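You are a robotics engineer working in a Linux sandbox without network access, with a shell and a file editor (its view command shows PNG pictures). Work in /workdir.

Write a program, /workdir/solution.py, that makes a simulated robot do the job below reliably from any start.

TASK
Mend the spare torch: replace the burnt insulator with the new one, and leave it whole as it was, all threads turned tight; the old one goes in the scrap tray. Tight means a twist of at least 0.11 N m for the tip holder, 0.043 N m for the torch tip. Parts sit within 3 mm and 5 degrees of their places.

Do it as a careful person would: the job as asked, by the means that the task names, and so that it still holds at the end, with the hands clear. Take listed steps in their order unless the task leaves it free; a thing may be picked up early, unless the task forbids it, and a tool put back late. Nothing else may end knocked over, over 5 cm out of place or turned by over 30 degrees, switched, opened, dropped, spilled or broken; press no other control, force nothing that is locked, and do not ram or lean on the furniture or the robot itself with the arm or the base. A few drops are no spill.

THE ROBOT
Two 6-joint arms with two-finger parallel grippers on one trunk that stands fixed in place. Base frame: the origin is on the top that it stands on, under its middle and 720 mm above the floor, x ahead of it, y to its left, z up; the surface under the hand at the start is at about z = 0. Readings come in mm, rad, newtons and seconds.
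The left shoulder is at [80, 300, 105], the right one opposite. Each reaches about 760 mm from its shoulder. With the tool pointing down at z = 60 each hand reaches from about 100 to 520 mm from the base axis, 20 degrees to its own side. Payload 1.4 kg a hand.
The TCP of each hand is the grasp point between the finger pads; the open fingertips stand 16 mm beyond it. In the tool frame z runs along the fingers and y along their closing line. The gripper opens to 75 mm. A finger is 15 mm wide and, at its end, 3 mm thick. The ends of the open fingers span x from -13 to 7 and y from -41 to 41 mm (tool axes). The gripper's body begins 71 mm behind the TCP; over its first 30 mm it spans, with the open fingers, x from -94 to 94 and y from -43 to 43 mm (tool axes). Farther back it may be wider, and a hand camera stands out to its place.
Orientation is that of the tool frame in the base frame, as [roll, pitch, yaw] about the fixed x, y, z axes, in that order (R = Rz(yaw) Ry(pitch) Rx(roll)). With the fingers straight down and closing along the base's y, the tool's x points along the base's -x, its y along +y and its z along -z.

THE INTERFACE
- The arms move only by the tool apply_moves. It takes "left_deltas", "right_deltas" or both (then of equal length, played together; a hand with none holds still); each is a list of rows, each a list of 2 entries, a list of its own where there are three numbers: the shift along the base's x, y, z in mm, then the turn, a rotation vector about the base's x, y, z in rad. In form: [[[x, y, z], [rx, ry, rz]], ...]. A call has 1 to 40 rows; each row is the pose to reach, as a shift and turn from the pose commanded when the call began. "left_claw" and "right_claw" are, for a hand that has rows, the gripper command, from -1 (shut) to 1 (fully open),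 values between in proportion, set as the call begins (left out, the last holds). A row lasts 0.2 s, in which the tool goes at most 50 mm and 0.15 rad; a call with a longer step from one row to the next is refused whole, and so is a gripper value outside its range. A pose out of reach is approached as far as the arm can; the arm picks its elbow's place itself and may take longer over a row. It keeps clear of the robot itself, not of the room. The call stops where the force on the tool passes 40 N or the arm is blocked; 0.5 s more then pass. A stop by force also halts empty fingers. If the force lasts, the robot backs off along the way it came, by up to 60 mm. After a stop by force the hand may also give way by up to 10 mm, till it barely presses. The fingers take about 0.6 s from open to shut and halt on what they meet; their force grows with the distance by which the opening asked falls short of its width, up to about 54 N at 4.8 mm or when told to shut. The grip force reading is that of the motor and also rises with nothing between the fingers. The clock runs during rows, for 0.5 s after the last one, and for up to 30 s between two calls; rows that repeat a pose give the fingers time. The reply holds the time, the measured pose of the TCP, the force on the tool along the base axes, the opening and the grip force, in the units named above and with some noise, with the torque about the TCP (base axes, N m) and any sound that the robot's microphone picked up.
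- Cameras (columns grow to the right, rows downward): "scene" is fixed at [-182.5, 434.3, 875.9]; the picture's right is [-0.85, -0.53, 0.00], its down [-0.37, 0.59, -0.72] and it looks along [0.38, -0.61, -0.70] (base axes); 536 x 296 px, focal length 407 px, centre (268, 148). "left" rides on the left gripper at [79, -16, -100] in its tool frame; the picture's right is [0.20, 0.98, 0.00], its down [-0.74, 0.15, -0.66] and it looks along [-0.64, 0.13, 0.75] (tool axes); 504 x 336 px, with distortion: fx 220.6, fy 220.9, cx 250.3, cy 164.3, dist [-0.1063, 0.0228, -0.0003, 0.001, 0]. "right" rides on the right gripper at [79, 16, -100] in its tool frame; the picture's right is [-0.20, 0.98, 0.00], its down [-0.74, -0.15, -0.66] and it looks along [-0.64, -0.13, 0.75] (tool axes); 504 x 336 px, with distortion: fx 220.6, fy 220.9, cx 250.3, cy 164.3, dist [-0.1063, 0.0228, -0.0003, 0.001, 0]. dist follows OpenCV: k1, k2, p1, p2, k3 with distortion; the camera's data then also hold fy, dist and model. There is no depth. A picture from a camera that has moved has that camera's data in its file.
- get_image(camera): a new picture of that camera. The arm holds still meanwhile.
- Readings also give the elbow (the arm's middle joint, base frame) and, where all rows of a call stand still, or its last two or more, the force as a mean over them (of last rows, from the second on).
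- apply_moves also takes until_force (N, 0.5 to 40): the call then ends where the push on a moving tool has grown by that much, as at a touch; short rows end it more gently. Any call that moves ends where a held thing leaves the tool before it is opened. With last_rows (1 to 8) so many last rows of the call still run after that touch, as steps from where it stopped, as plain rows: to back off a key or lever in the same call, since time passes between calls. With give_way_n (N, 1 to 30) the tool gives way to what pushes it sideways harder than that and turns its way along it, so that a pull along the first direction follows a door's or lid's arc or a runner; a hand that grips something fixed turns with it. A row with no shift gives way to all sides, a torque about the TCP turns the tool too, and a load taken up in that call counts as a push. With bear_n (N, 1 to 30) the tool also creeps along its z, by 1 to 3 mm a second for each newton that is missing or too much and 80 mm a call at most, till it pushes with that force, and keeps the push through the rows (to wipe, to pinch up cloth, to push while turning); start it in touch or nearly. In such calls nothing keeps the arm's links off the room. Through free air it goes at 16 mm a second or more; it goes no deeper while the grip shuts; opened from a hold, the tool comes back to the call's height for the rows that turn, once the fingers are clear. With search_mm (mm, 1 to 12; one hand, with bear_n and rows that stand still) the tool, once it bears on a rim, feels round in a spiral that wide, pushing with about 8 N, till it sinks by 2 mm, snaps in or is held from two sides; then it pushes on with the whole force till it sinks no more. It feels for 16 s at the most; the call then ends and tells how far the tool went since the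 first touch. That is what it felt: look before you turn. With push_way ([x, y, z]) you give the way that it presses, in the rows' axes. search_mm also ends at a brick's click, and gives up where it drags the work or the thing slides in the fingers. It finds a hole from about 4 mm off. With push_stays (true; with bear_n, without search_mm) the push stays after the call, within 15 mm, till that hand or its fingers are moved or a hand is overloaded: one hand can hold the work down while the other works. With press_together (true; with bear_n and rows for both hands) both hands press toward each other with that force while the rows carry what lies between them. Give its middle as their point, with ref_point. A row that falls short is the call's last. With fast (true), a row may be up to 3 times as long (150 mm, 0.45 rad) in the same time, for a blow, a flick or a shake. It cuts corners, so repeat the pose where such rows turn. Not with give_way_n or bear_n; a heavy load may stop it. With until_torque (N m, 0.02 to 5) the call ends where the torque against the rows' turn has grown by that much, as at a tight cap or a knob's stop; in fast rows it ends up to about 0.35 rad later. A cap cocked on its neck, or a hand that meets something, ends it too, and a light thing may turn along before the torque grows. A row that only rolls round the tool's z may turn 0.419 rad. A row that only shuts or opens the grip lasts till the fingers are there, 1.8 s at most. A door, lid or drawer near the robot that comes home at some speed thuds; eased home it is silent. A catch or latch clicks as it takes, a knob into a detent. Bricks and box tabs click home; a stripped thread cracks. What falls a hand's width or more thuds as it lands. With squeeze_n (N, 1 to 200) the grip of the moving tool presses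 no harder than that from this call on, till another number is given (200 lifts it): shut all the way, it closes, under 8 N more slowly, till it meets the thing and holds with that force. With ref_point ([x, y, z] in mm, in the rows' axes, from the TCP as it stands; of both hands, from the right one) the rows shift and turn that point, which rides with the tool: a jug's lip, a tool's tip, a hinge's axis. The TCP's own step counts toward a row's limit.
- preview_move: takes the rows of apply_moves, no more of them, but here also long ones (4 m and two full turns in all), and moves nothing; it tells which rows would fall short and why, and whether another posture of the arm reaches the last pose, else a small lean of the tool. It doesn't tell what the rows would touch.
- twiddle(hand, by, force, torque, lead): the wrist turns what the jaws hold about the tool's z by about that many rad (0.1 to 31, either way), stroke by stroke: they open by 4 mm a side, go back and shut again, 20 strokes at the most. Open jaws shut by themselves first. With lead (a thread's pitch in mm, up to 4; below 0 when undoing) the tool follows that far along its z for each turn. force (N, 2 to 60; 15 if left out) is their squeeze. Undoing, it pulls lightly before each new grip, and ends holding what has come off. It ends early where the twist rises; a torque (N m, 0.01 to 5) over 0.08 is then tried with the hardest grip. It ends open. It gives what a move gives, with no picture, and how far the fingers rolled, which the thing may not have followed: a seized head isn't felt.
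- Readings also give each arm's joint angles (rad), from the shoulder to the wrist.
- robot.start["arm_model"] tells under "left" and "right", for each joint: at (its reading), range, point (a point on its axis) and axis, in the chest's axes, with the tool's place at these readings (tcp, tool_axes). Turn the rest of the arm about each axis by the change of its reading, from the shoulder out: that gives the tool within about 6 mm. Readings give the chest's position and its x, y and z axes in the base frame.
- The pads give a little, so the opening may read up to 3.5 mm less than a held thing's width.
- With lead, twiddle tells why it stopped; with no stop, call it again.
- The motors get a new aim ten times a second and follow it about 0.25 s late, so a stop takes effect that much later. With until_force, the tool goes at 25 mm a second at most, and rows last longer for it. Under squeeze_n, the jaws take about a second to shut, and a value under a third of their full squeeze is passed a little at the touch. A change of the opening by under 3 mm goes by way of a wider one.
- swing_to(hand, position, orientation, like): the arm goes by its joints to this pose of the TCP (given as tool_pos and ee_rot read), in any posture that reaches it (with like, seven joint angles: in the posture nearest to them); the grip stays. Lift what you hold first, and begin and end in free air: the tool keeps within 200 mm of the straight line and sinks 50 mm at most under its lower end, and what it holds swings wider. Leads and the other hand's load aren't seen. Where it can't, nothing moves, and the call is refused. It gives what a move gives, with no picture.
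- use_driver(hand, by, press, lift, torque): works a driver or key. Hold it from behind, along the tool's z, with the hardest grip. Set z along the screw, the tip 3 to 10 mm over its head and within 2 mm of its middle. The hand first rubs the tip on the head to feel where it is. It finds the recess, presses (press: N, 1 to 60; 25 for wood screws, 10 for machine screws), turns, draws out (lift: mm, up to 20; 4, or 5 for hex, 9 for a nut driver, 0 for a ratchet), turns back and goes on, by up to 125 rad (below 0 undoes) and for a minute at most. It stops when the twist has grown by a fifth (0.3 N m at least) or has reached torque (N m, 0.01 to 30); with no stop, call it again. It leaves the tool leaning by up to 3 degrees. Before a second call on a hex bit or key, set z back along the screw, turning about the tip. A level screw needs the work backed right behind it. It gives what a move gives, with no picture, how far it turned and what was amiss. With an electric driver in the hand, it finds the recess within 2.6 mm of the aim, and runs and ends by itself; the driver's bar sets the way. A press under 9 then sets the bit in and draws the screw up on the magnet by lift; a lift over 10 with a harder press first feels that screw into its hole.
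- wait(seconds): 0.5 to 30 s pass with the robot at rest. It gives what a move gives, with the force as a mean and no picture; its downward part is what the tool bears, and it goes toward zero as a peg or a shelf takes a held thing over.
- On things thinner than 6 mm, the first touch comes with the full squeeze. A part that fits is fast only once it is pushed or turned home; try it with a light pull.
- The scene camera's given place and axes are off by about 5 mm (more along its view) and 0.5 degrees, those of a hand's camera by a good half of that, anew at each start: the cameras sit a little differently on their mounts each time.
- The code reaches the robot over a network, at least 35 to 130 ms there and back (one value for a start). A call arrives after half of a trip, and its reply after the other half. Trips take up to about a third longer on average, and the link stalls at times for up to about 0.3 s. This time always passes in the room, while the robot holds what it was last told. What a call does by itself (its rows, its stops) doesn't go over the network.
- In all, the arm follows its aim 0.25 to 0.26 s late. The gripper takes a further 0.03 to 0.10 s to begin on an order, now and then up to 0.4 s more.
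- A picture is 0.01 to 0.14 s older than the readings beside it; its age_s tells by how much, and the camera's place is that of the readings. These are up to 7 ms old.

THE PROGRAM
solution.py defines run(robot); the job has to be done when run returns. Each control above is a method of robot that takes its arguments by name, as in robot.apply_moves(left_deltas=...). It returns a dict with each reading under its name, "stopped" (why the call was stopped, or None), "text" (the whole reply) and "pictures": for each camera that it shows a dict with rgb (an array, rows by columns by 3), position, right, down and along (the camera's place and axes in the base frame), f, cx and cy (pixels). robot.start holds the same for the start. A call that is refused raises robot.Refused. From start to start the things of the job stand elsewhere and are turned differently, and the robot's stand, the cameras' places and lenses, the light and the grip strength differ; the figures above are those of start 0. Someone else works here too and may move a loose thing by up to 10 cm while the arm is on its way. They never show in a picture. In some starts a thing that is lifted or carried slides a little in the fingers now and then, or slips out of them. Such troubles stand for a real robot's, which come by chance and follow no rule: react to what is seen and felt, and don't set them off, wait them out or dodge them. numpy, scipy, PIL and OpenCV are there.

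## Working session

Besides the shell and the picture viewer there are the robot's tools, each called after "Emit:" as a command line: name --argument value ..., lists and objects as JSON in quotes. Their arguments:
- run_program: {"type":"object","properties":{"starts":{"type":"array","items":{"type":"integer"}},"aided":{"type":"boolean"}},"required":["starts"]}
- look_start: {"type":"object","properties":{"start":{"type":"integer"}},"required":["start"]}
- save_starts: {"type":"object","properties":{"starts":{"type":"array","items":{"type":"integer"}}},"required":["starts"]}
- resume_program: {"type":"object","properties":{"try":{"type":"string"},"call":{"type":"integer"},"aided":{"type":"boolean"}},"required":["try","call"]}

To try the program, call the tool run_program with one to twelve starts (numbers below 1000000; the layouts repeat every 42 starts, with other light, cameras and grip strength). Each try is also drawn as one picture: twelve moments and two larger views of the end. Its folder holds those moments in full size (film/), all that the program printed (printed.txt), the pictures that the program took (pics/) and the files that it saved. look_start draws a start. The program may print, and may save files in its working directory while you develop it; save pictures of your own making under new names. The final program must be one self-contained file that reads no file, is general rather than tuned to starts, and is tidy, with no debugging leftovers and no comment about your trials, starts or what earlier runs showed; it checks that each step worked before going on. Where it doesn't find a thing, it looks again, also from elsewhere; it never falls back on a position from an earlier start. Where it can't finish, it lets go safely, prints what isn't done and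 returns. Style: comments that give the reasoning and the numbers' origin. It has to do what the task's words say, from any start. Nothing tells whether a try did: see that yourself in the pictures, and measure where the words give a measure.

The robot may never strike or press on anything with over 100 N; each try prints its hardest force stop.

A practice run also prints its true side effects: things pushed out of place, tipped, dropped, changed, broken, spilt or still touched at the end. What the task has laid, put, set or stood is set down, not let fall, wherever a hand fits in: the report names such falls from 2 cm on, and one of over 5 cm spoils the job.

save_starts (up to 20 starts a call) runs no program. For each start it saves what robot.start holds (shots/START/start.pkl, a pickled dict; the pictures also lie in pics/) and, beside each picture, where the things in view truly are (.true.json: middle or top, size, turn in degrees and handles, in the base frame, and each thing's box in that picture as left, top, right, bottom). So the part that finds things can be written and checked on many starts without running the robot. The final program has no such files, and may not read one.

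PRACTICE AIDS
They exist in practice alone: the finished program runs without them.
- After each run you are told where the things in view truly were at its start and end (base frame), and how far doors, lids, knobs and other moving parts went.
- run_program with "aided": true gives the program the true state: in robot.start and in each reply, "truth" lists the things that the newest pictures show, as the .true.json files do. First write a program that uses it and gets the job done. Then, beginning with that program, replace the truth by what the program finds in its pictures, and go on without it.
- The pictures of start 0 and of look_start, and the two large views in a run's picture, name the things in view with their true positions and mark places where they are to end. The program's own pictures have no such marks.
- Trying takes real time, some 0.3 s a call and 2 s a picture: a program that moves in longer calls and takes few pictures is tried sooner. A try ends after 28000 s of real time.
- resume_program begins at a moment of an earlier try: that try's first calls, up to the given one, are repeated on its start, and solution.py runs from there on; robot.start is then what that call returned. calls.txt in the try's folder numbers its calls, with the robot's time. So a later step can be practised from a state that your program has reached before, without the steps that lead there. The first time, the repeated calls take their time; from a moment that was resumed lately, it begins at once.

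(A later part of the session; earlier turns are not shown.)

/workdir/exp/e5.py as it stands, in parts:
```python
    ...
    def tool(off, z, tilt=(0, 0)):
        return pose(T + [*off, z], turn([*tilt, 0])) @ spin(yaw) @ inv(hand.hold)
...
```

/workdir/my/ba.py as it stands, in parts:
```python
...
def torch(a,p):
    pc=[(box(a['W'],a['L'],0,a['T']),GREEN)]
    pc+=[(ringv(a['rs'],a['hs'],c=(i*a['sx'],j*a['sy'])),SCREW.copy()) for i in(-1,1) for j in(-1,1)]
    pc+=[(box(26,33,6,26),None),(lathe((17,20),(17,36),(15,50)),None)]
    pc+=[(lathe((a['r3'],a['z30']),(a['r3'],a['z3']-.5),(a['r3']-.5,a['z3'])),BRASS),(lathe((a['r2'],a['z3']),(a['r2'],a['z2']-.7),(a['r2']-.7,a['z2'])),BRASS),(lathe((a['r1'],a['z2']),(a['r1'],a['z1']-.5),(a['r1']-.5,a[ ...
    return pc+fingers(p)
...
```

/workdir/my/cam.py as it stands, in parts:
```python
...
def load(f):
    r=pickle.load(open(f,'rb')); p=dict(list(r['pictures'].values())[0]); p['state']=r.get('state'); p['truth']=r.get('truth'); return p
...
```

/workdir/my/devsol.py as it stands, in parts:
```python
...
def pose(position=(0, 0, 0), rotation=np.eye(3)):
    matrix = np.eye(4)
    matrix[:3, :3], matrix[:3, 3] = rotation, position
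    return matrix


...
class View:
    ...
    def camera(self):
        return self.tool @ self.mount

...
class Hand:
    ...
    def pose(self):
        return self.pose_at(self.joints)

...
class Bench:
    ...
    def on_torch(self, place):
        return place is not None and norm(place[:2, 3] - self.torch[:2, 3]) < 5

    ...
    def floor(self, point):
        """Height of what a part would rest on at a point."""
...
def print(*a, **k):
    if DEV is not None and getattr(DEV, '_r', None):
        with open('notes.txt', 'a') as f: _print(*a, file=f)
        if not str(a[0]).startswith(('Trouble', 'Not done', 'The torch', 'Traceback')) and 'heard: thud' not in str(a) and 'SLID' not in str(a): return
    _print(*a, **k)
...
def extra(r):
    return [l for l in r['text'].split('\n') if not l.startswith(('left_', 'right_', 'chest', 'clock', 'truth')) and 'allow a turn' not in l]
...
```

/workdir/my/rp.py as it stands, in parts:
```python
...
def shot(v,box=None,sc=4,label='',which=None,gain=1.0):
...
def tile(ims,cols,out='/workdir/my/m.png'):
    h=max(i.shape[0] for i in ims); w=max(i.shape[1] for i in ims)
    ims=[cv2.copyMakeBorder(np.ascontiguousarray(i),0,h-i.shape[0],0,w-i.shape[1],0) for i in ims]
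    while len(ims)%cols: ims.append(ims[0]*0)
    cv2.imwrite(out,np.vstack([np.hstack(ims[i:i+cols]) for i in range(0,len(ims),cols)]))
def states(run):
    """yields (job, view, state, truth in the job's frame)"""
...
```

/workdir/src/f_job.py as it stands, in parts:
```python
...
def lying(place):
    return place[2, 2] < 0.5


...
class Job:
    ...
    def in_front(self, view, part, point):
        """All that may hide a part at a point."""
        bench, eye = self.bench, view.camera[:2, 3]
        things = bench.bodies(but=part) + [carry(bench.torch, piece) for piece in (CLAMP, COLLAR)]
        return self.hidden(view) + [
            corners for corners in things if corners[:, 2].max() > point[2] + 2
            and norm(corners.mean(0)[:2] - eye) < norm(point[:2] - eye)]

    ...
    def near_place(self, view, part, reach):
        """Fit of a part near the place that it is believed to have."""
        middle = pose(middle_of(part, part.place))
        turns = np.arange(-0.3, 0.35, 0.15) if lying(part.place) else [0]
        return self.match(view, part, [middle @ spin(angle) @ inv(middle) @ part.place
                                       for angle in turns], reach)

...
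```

View /workdir/my/m.png

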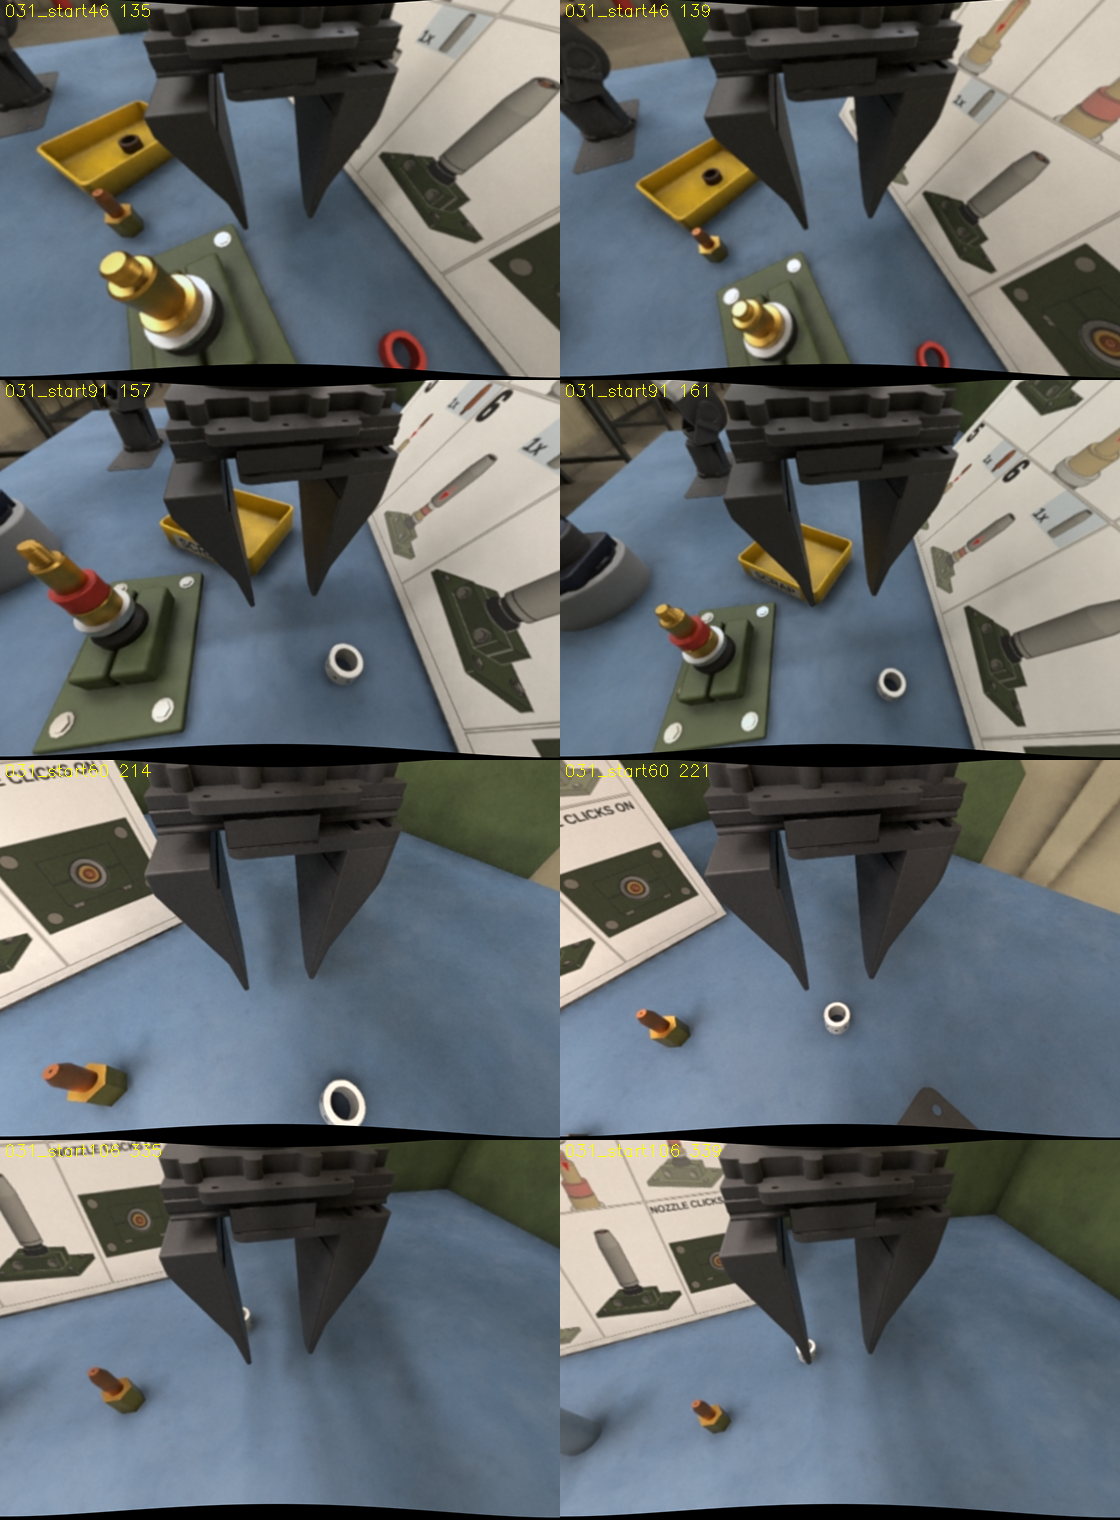

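```bash
cd /workdir; cat > my/v2.py <<'EOF'
import sys; sys.path.insert(0,'/workdir/my')
from rp import *
start,log,st=pickle.load(open('runs/031_start106/log.pkl','rb'))
print(np.array(start['arm_model']['left']['range']).T)
for i in list(range(162,173))+list(range(209,216))+list(range(252,260)):
    n,k,r=log[i]
    if n!='get_image': print(i+1,r['left_tool_pos'],r['left_ee_rot'],r['left_joint angles'],r['left_contact_force'],r['left_moment'],extra(r),np.round(k['left_deltas'][-1][0],1))
ims=[]
for job,v,s,T in states('031_start106'):
    if s['call'] in (165,170,214,257): ims.append(shot(v,(20,10,580,390),1,f"{s['call']}"))
tile(ims,2)
EOF
python my/v2.py
```

```text
[[-2.58 -1.54  0.    0.03 -1.54  0.03 -2.06]
 [ 3.02  2.06  0.    3.05  1.54  3.11  2.06]]
163 [51.5, 121.9, 186.8] [2.951, -0.061, -0.497] [1.888, -0.553, 0.0, 2.0, 1.497, 1.595, -1.759] [0.1, -0.8, 0.9] [-0.04, 0.06, 0.02] [] [-108.9   85.1   42.8]
164 [36.0, 124.7, 56.6] [-3.115, 0.026, -0.778] [1.922, -0.405, 0.0, 2.416, 1.168, 1.557, -2.0] [-0.3, 0.7, 0.9] [0.01, 0.0, 0.02] [] [ -17.6    0.2 -131. ]
166 [31.8, 117.1, 58.0] [-3.117, 0.023, -0.782] [1.932, -0.374, 0.0, 2.391, 1.155, 1.559, -1.993] [1.3, 1.4, -0.9] [0.04, 0.06, 0.0] [] [ -5.8 -15.8   9. ]
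167 [33.0, 121.0, 20.7] [-3.101, 0.028, -0.782] [1.936, -0.323, 0.0, 2.513, 0.998, 1.562, -1.99] [0.8, 1.1, 6.0] [-0.07, 0.09, -0.06] [] [  3.3   9.1 -46.3]
168 [32.6, 121.2, 20.5] [-3.101, 0.028, -0.778] [1.937, -0.323, 0.0, 2.513, 0.997, 1.56, -1.983] [-0.1, 1.2, 6.4] [-0.09, 0.06, -0.11] [] [-1.6  0.6 -0.7]
169 [33.3, 120.9, 20.5] [-3.101, 0.028, -0.775] [1.934, -0.321, 0.0, 2.513, 0.997, 1.56, -1.983] [-0.3, 1.8, 7.3] [-0.1, 0.08, -0.03] [] [ 0.7 -0.5 -0.3]
171 [32.5, 121.3, 20.5] [-3.101, 0.026, -0.777] [1.941, -0.323, 0.0, 2.513, 0.997, 1.562, -1.979] [1.4, 0.1, 5.6] [-0.05, 0.02, -0.03] [] [-2.5  0.7 -0.3]
172 [32.3, 121.1, 20.6] [-3.102, 0.023, -0.775] [1.946, -0.323, 0.0, 2.515, 0.995, 1.566, -1.972] [0.4, 1.9, 7.0] [-0.05, 0.01, -0.04] [] [-0.3 -0.1 -0.3]
173 [31.8, 121.2, 20.6] [-3.098, 0.021, -0.777] [1.951, -0.319, 0.0, 2.513, 0.997, 1.569, -1.967] [1.6, 3.7, 8.3] [-0.15, 0.16, -0.03] [] [-4.  -4.8  3.2]
210 [25.2, 122.3, 56.1] [3.1, -0.002, -2.803] [1.517, -0.361, 0.0, 2.395, 1.147, 1.559, 1.855] [-0.6, -0.2, -0.1] [-0.03, -0.04, 0.04] [] [3.  1.5 8.4]
211 [26.5, 125.5, 19.8] [3.087, 0.011, -2.806] [1.515, -0.307, 0.0, 2.51, 0.993, 1.566, 1.85] [-1.0, 1.9, 6.8] [-0.07, -0.04, 0.06] [] [  3.9  -0.2 -46.2]
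212 [26.0, 125.6, 19.8] [3.094, 0.002, -2.805] [1.511, -0.318, 0.0, 2.519, 0.986, 1.56, 1.848] [0.4, -0.3, 3.9] [0.0, -0.06, 0.03] [] [-3.6 -2.1  4. ]
213 [26.3, 125.6, 19.7] [3.094, 0.004, -2.805] [1.511, -0.318, 0.0, 2.519, 0.986, 1.562, 1.848] [-0.2, 1.0, 5.4] [-0.07, -0.02, 0.04] [] [ 2.1  0.9 -2.2]
215 [26.1, 125.6, 19.7] [3.093, -0.002, -2.805] [1.508, -0.318, 0.0, 2.52, 0.984, 1.557, 1.843] [0.3, 1.7, 4.5] [-0.06, -0.03, 0.04] [] [-0.9 -0.6  0.4]
216 [26.9, 125.6, 19.5] [3.094, -0.002, -2.807] [1.504, -0.316, 0.0, 2.52, 0.983, 1.557, 1.838] [-0.6, 2.4, 5.9] [-0.06, -0.03, 0.08] [] [ 4.2  0.1 -1.1]
253 [34.5, 115.7, 54.7] [-3.136, 0.604, 0.665] [1.431, -0.569, 0.0, 2.543, 0.84, 1.054, -0.96] [1.6, -0.4, 1.2] [0.03, 0.03, -0.01] [] [-4.9 -3.8  2.2]
254 [33.4, 118.0, 18.5] [-3.117, 0.592, 0.679] [1.44, -0.515, 0.0, 2.662, 0.679, 1.061, -0.948] [3.1, 2.6, 9.2] [-0.05, -0.09, -0.09] [] [ -0.7   1.6 -39.9]
255 [33.5, 118.0, 18.4] [-3.124, 0.593, 0.674] [1.44, -0.52, 0.0, 2.665, 0.677, 1.061, -0.949] [2.1, 1.6, 5.5] [0.16, -0.05, -0.21] [] [ 0.1 -1.2  2.1]
256 [33.5, 118.0, 18.4] [-3.126, 0.593, 0.674] [1.44, -0.522, 0.0, 2.667, 0.677, 1.063, -0.949] [2.3, 1.7, 6.2] [0.11, 0.0, -0.17] [] [-0.1  0.1 -0.2]
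258 [33.2, 118.5, 17.8] [-3.133, 0.581, 0.665] [1.457, -0.522, 0.0, 2.667, 0.674, 1.079, -0.941] [7.2, 7.1, 13.4] [-0.11, 0.28, -0.35] [] [-2.7 -1.2 -2.7]
259 [33.2, 118.5, 17.8] [-3.133, 0.581, 0.665] [1.457, -0.522, 0.0, 2.667, 0.674, 1.079, -0.941] [7.6, 6.7, 13.8] [-0.14, 0.34, -0.38] [] [-0.2  0.2 -0.4]
260 [33.1, 118.7, 17.4] [-3.131, 0.58, 0.665] [1.459, -0.52, 0.0, 2.667, 0.674, 1.08, -0.939] [8.0, 7.0, 15.6] [-0.03, 0.45, -0.51] [] [-0.2  0.2 -0.4]
```

View /workdir/my/m.png

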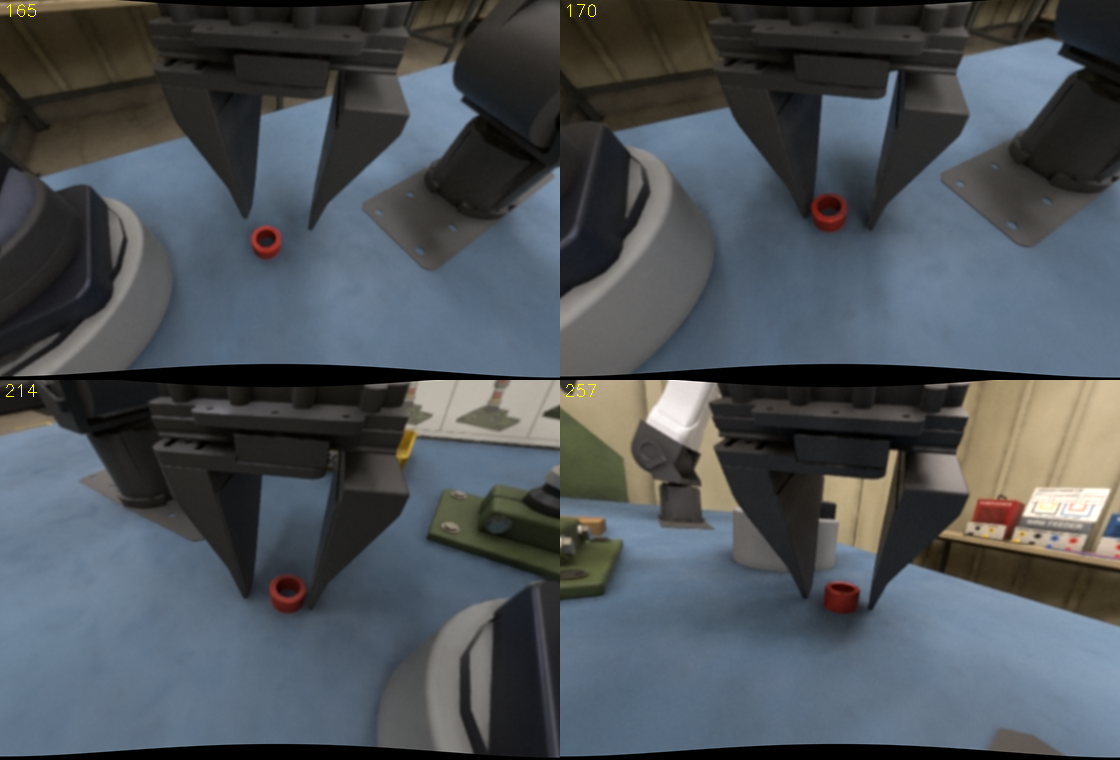

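```bash
cd /workdir; ls runs/*/views.pkl; cat > my/v3.py <<'EOF'
import sys; sys.path.insert(0,'/workdir/my')
from rp import *
import glob
res={}
for f in sorted(glob.glob('runs/*/views.pkl')):
    run=f.split('/')[1]
    if run<'026': continue
    with contextlib.redirect_stdout(io.StringIO()):
      for job,v,s,T in states(run):
        if s['held']: continue
        b=job.bench
        for p in b.parts:
            if p.place is None or b.on_torch(p.place) or lying(p.place) or p.name not in T or T[p.name][1]>5: continue
            if norm(v.tool[:2,3]-p.place[:2,3])>45 or v.tool[2,3]>p.height+70: continue
            fit=job.near_place(v,p,15)
            if fit.share<0.5: continue
            hidden=job.in_front(v,p,fit.pose[:3,3])
            g=v.fit(p.shape,fit.pose,fit.pose,[8,8,8,0,0,0],hidden,(2,1.5,1.5,1.5))
            near=v.anchored and norm(v.camera[:3,3]-b.torch[:3,3])<300
            res.setdefault((p.name,'low' if v.tool[2,3]<40 else 'hover',near),[]).append((round(g.pose[2,3]-b.floor(g.pose[:3,3]),1),run[4:],s['call'],round(g.share,2)))
for k in sorted(res):
    z=np.array([r[0] for r in res[k]]); print(k,len(z),'mean %.1f sd %.1f'%(z.mean(),z.std()),np.sort(z))
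print([r for r in res[('new insulator','low',False)]])
print([r for r in res[('new insulator','hover',False)]])
EOF
python my/v3.py
```

```text
runs/026_start16/views.pkl
runs/027_start43/views.pkl
runs/027_start48/views.pkl
runs/027_start49/views.pkl
runs/027_start50/views.pkl
runs/027_start64/views.pkl
runs/031_start106/views.pkl
runs/031_start124/views.pkl
runs/031_start46/views.pkl
runs/031_start57/views.pkl
runs/031_start60/views.pkl
runs/031_start91/views.pkl
('burnt insulator', 'hover', False) 11 mean -2.8 sd 1.1 [-4.6 -4.3 -3.6 -3.2 -2.9 -2.8 -2.7 -2.2 -2.1 -1.3 -0.9]
('gas diffuser', 'hover', False) 6 mean -1.2 sd 1.4 [-2.6 -2.6 -1.6 -1.6  0.5  0.8]
('gas diffuser', 'hover', np.True_) 11 mean -2.0 sd 0.7 [-3.1 -3.  -2.6 -2.3 -2.1 -2.  -2.  -1.8 -1.7 -0.9 -0.9]
('gas diffuser', 'low', False) 2 mean -1.4 sd 0.6 [-2.  -0.8]
('gas diffuser', 'low', np.True_) 4 mean -3.0 sd 0.6 [-3.8 -3.5 -2.4 -2.4]
('new insulator', 'hover', False) 6 mean -0.1 sd 1.9 [-2.3 -2.  -1.   0.3  1.4  2.9]
('new insulator', 'hover', np.True_) 11 mean -2.4 sd 1.5 [-4.8 -4.1 -3.  -2.8 -2.8 -2.5 -2.4 -2.3 -1.9 -1.5  1.5]
('new insulator', 'low', False) 29 mean 0.2 sd 1.2 [-2.1 -1.7 -1.6 -1.4 -1.3 -1.  -0.9 -0.8 -0.8 -0.7  0.4  0.4  0.4  0.5  0.5  0.5  0.6  0.6  0.7  0.8  0.9  1.   1.1  1.2  1.3  1.6  1.6  2.3  2.4]
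('new insulator', 'low', np.True_) 6 mean -1.8 sd 1.6 [-3.6 -3.3 -3.  -1.1 -0.1  0.5]
('nozzle', 'hover', False) 14 mean 0.4 sd 1.3 [-2.1 -1.4 -1.4 -1.   0.4  0.5  0.8  0.8  0.9  1.   1.4  1.4  1.9  2.6]
('nozzle', 'hover', np.True_) 4 mean -0.2 sd 1.1 [-1.4 -1.2  0.6  1. ]
('nozzle', 'low', False) 4 mean 1.3 sd 0.4 [0.9 1.  1.5 1.9]
('nozzle', 'low', np.True_) 4 mean 1.8 sd 0.5 [1.  2.  2.1 2.2]
('tip holder', 'hover', False) 4 mean -1.6 sd 1.5 [-2.9 -2.8 -1.6  0.9]
('tip holder', 'hover', np.True_) 16 mean -3.9 sd 1.6 [-8.4 -7.1 -4.7 -4.4 -3.7 -3.7 -3.7 -3.5 -3.4 -3.4 -3.3 -3.2 -2.7 -2.6 -2.2 -1.9]
('tip holder', 'low', False) 2 mean -0.1 sd 0.2 [-0.3  0.1]
('tip holder', 'low', np.True_) 8 mean -1.0 sd 0.9 [-2.3 -1.8 -1.5 -1.5 -1.2 -0.8  0.1  0.7]
[(np.float64(-2.1), 'start16', 139, np.float64(0.97)), (np.float64(-1.7), 'start49', 136, np.float64(1.0)), (np.float64(-0.9), 'start49', 161, np.float64(1.0)), (np.float64(-0.8), 'start49', 165, np.float64(0.99)), (np.float64(-0.7), 'start49', 169, np.float64(0.97)), (np.float64(-1.6), 'start49', 173, np.float64(0.99)), (np.float64(-1.0), 'start49', 177, np.float64(1.0)), (np.float64(-1.3), 'start49', 181, np.float64(1.0)), (np.float64(-1.4), 'start49', 205, np.float64(0.98)), (np.float64(-0.8), 'start64', 175, np.float64(1.0)), (np.float64(0.5), 'start106', 170, np.float64(0.95)), (np.float64(0.8), 'start106', 174, np.float64(0.95)), (np.float64(0.6), 'start106', 178, np.float64(0.95)), (np.float64(0.5), 'start106', 182, np.float64(0.97)), (np.float64(0.4), 'start106', 186, np.float64(0.97)), (np.float64(0.6), 'start106', 214, np.float64(0.94)), (np.float64(0.7), 'start106', 218, np.float64(0.98)), (np.float64(0.5), 'start106', 222, np.float64(0.97)), (np.float64(0.4), 'start106', 226, np.float64(0.98)), (np.float64(0.4),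 'start106', 230, np.float64(0.98)), (np.float64(1.6), 'start106', 257, np.float64(0.95)), (np.float64(1.1), 'start106', 261, np.float64(0.87)), (np.float64(1.0), 'start106', 265, np.float64(0.87)), (np.float64(0.9), 'start106', 269, np.float64(0.87)), (np.float64(1.2), 'start106', 273, np.float64(0.88)), (np.float64(2.3), 'start106', 299, np.float64(0.85)), (np.float64(2.4), 'start106', 303, np.float64(0.88)), (np.float64(1.3), 'start106', 307, np.float64(0.88)), (np.float64(1.6), 'start106', 311, np.float64(0.87))]
[(np.float64(-2.3), 'start16', 136, np.float64(0.98)), (np.float64(-2.0), 'start64', 172, np.float64(0.98)), (np.float64(0.3), 'start106', 165, np.float64(0.96)), (np.float64(-1.0), 'start106', 209, np.float64(0.96)), (np.float64(1.4), 'start106', 252, np.float64(0.91)), (np.float64(2.9), 'start106', 294, np.float64(0.9))]
```

```bash
cd /workdir; cat > my/v4.py <<'EOF'
import pickle,glob,numpy as np
for f in sorted(glob.glob('runs/0[23][1678]_*/log.pkl')):
    if f<'runs/026': continue
    start,log,st=pickle.load(open(f,'rb')); lo=[];hi=[]
    for (n,k,r),(n2,k2,r2) in zip(log,log[1:]):
        if n=='apply_moves' and n2=='get_image':
            s='left' if 'left_deltas' in k else 'right'; z=r[s+'_tool_pos'][2]; fz=r[s+'_contact_force'][2]
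            if z<30 and r[s+'_opening']>32: lo.append(fz)
            elif z<75 and z>45 and r[s+'_opening']>32: hi.append(fz)
    print(f[5:-8],'hover',np.round(np.percentile(hi or [0],[0,50,100]),1),'low',np.sort(lo).round(0).astype(int))
EOF
python my/v4.py
```

```text
026_start1 hover [0. 0. 0.] low []
026_start16 hover [-1.2 -0.8  0.5] low [-1  0  1]
026_start39 hover [-1.7 -0.7 -0.2] low []
026_start9 hover [0. 0. 0.] low []
027_start43 hover [-1.5 -0.3  1.6] low [0 1 1]
027_start48 hover [0. 0. 0.] low []
027_start49 hover [-1.4  0.5  1.6] low [ 0  0  1  1  2  5  6  7  8  8  8 11]
027_start50 hover [-1.6  1.1  2.2] low [3 4 6]
027_start64 hover [-1.9  0.3  1.6] low [1 1 1]
028_start46 hover [-2.   0.4  1.6] low [-1 -1 -1 -1  0  0  0  0  1  7  7  9 10 12 12 12 13 15 15 16 16 16 17 18
 18 18 22 24 24 25 25 26 28 29]
028_start48 hover [-1.8 -1.   0.8] low [0 0 1 1 1 2]
028_start50 hover [-1.2 -0.2  0.7] low [0 1 1]
028_start51 hover [-1.6  0.6  1.4] low [-2  1  7  9 10 10 10 14]
031_start106 hover [-1.5  0.8  1. ] low [ 1  1  4  4  5  6  6  7  8  8 10 10 10 13 14 14 15 15 16 16 17]
031_start124 hover [-1.3 -0.8 -0.4] low []
031_start46 hover [-1.  -0.7  1.1] low []
031_start57 hover [-1.7  1.   1.4] low [-1  0  0  0  0]
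031_start60 hover [-1.7  0.2  2.1] low [0 0 2]
031_start91 hover [-2.  -0.4  1.1] low [1]
```

```bash
cd /workdir; sed -n '/STEP 6/,/\[ 329\]/p' runs/031_start91/notes.txt | grep "  match.*True\|travel\|FIND" | awk '$0 !~ /match/ || $(NF-2)>0.5' | cut -c1-120 | awk '/\[ 161\]/||/\[ 26[0-9]\]/||/\[ 3[0-2][0-9]\]/' | head -70
```

```text
[ 161]   match gas diffuser  [140.21 -41.1    9.  ] 0.89 104 True
[ 161] travel [ -5.96 -98.07 160.  ] clear 9 at 118.26 160.00 15
[ 262]   match gas diffuser  [140.57 -40.97   9.  ] 0.81 53 True
[ 262]   match gas diffuser lying [   5.74 -128.74   10.5 ] 0.67 48 True
[ 262]   match gas diffuser  [141.63 -40.57   9.  ] 0.72 47 True
[ 262]   match gas diffuser lying [148.94 -35.57  10.5 ] 0.56 34 True
[ 262]   match gas diffuser lying [-70.45 313.91  10.5 ] 0.51 37 True
[ 262]   match gas diffuser lying [ -12.17 -129.11   10.5 ] 0.54 63 True
[ 262]   match gas diffuser  [143.72 -37.48   9.  ] 0.54 41 True
[ 262]   match gas diffuser lying [-14.66 -36.25  36.5 ] 0.56 50 True
[ 262]   match gas diffuser  [140.8  -40.74   9.  ] 0.75 63 True
[ 262]   match gas diffuser lying [143.27 -39.96  10.5 ] 0.51 45 True
[ 262]   match gas diffuser lying [   5.82 -151.21   10.5 ] 0.76 45 True
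[ 262]   match gas diffuser  [141.81 -41.79   9.  ] 0.88 64 True
[ 262]   match gas diffuser lying [144.89 -41.18  10.5 ] 0.60 48 True
[ 263] travel [-14.66 -36.25  91.  ] clear 9 at 188.30 116.00 6
[ 265]   match gas diffuser lying [40.88 99.35 10.5 ] 0.51 39 True
[ 265]   match gas diffuser  [140.79 -41.18   9.  ] 0.87 75 True
[ 265]   match gas diffuser lying [142.67 -39.21  10.5 ] 0.55 55 True
[ 265] travel [-14.66 -36.25  91.  ] clear 9 at 115.36 115.36 34
[ 268]   match gas diffuser  [141.34 -41.41   9.  ] 0.89 89 True
[ 268]   match gas diffuser lying [140.52 -40.15  10.5 ] 0.61 90 True
[ 268] travel [-37.93 -70.21 160.  ] clear 9 at 114.47 160.00 32
[ 300]   match gas diffuser  [157.27 -61.56   9.  ] 0.60 25 True
[ 300]   match gas diffuser lying [150.76 -55.57  10.5 ] 0.54 26 True
[ 300] travel [-56.93 267.59 160.  ] clear 15 at 190.40 160.00 4
[ 313]   match gas diffuser  [143.04 -42.95   9.  ] 0.88 40 True
[ 313]   match gas diffuser lying [142.54 -40.07  10.5 ] 0.59 34 True
[ 313]   match gas diffuser  [143.05 -42.61   9.  ] 0.82 50 True
[ 313]   match gas diffuser lying [143.31 -40.76  10.5 ] 0.58 43 True
[ 313]   match gas diffuser  [147.62 -47.53   9.  ] 0.58 24 True
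[ 313] travel [-65.15 264.1  160.  ] clear 15 at 189.65 160.00 6
[ 317] travel [ -62.45 -102.47  140.  ] clear 15 at 187.03 140.00 32
[ 320] travel [-20.82 -34.16 140.  ] clear 15 at 139.74 140.00 7
[ 323] travel [  0.   0. 128.] clear 9 at 139.38 128.00 4
```

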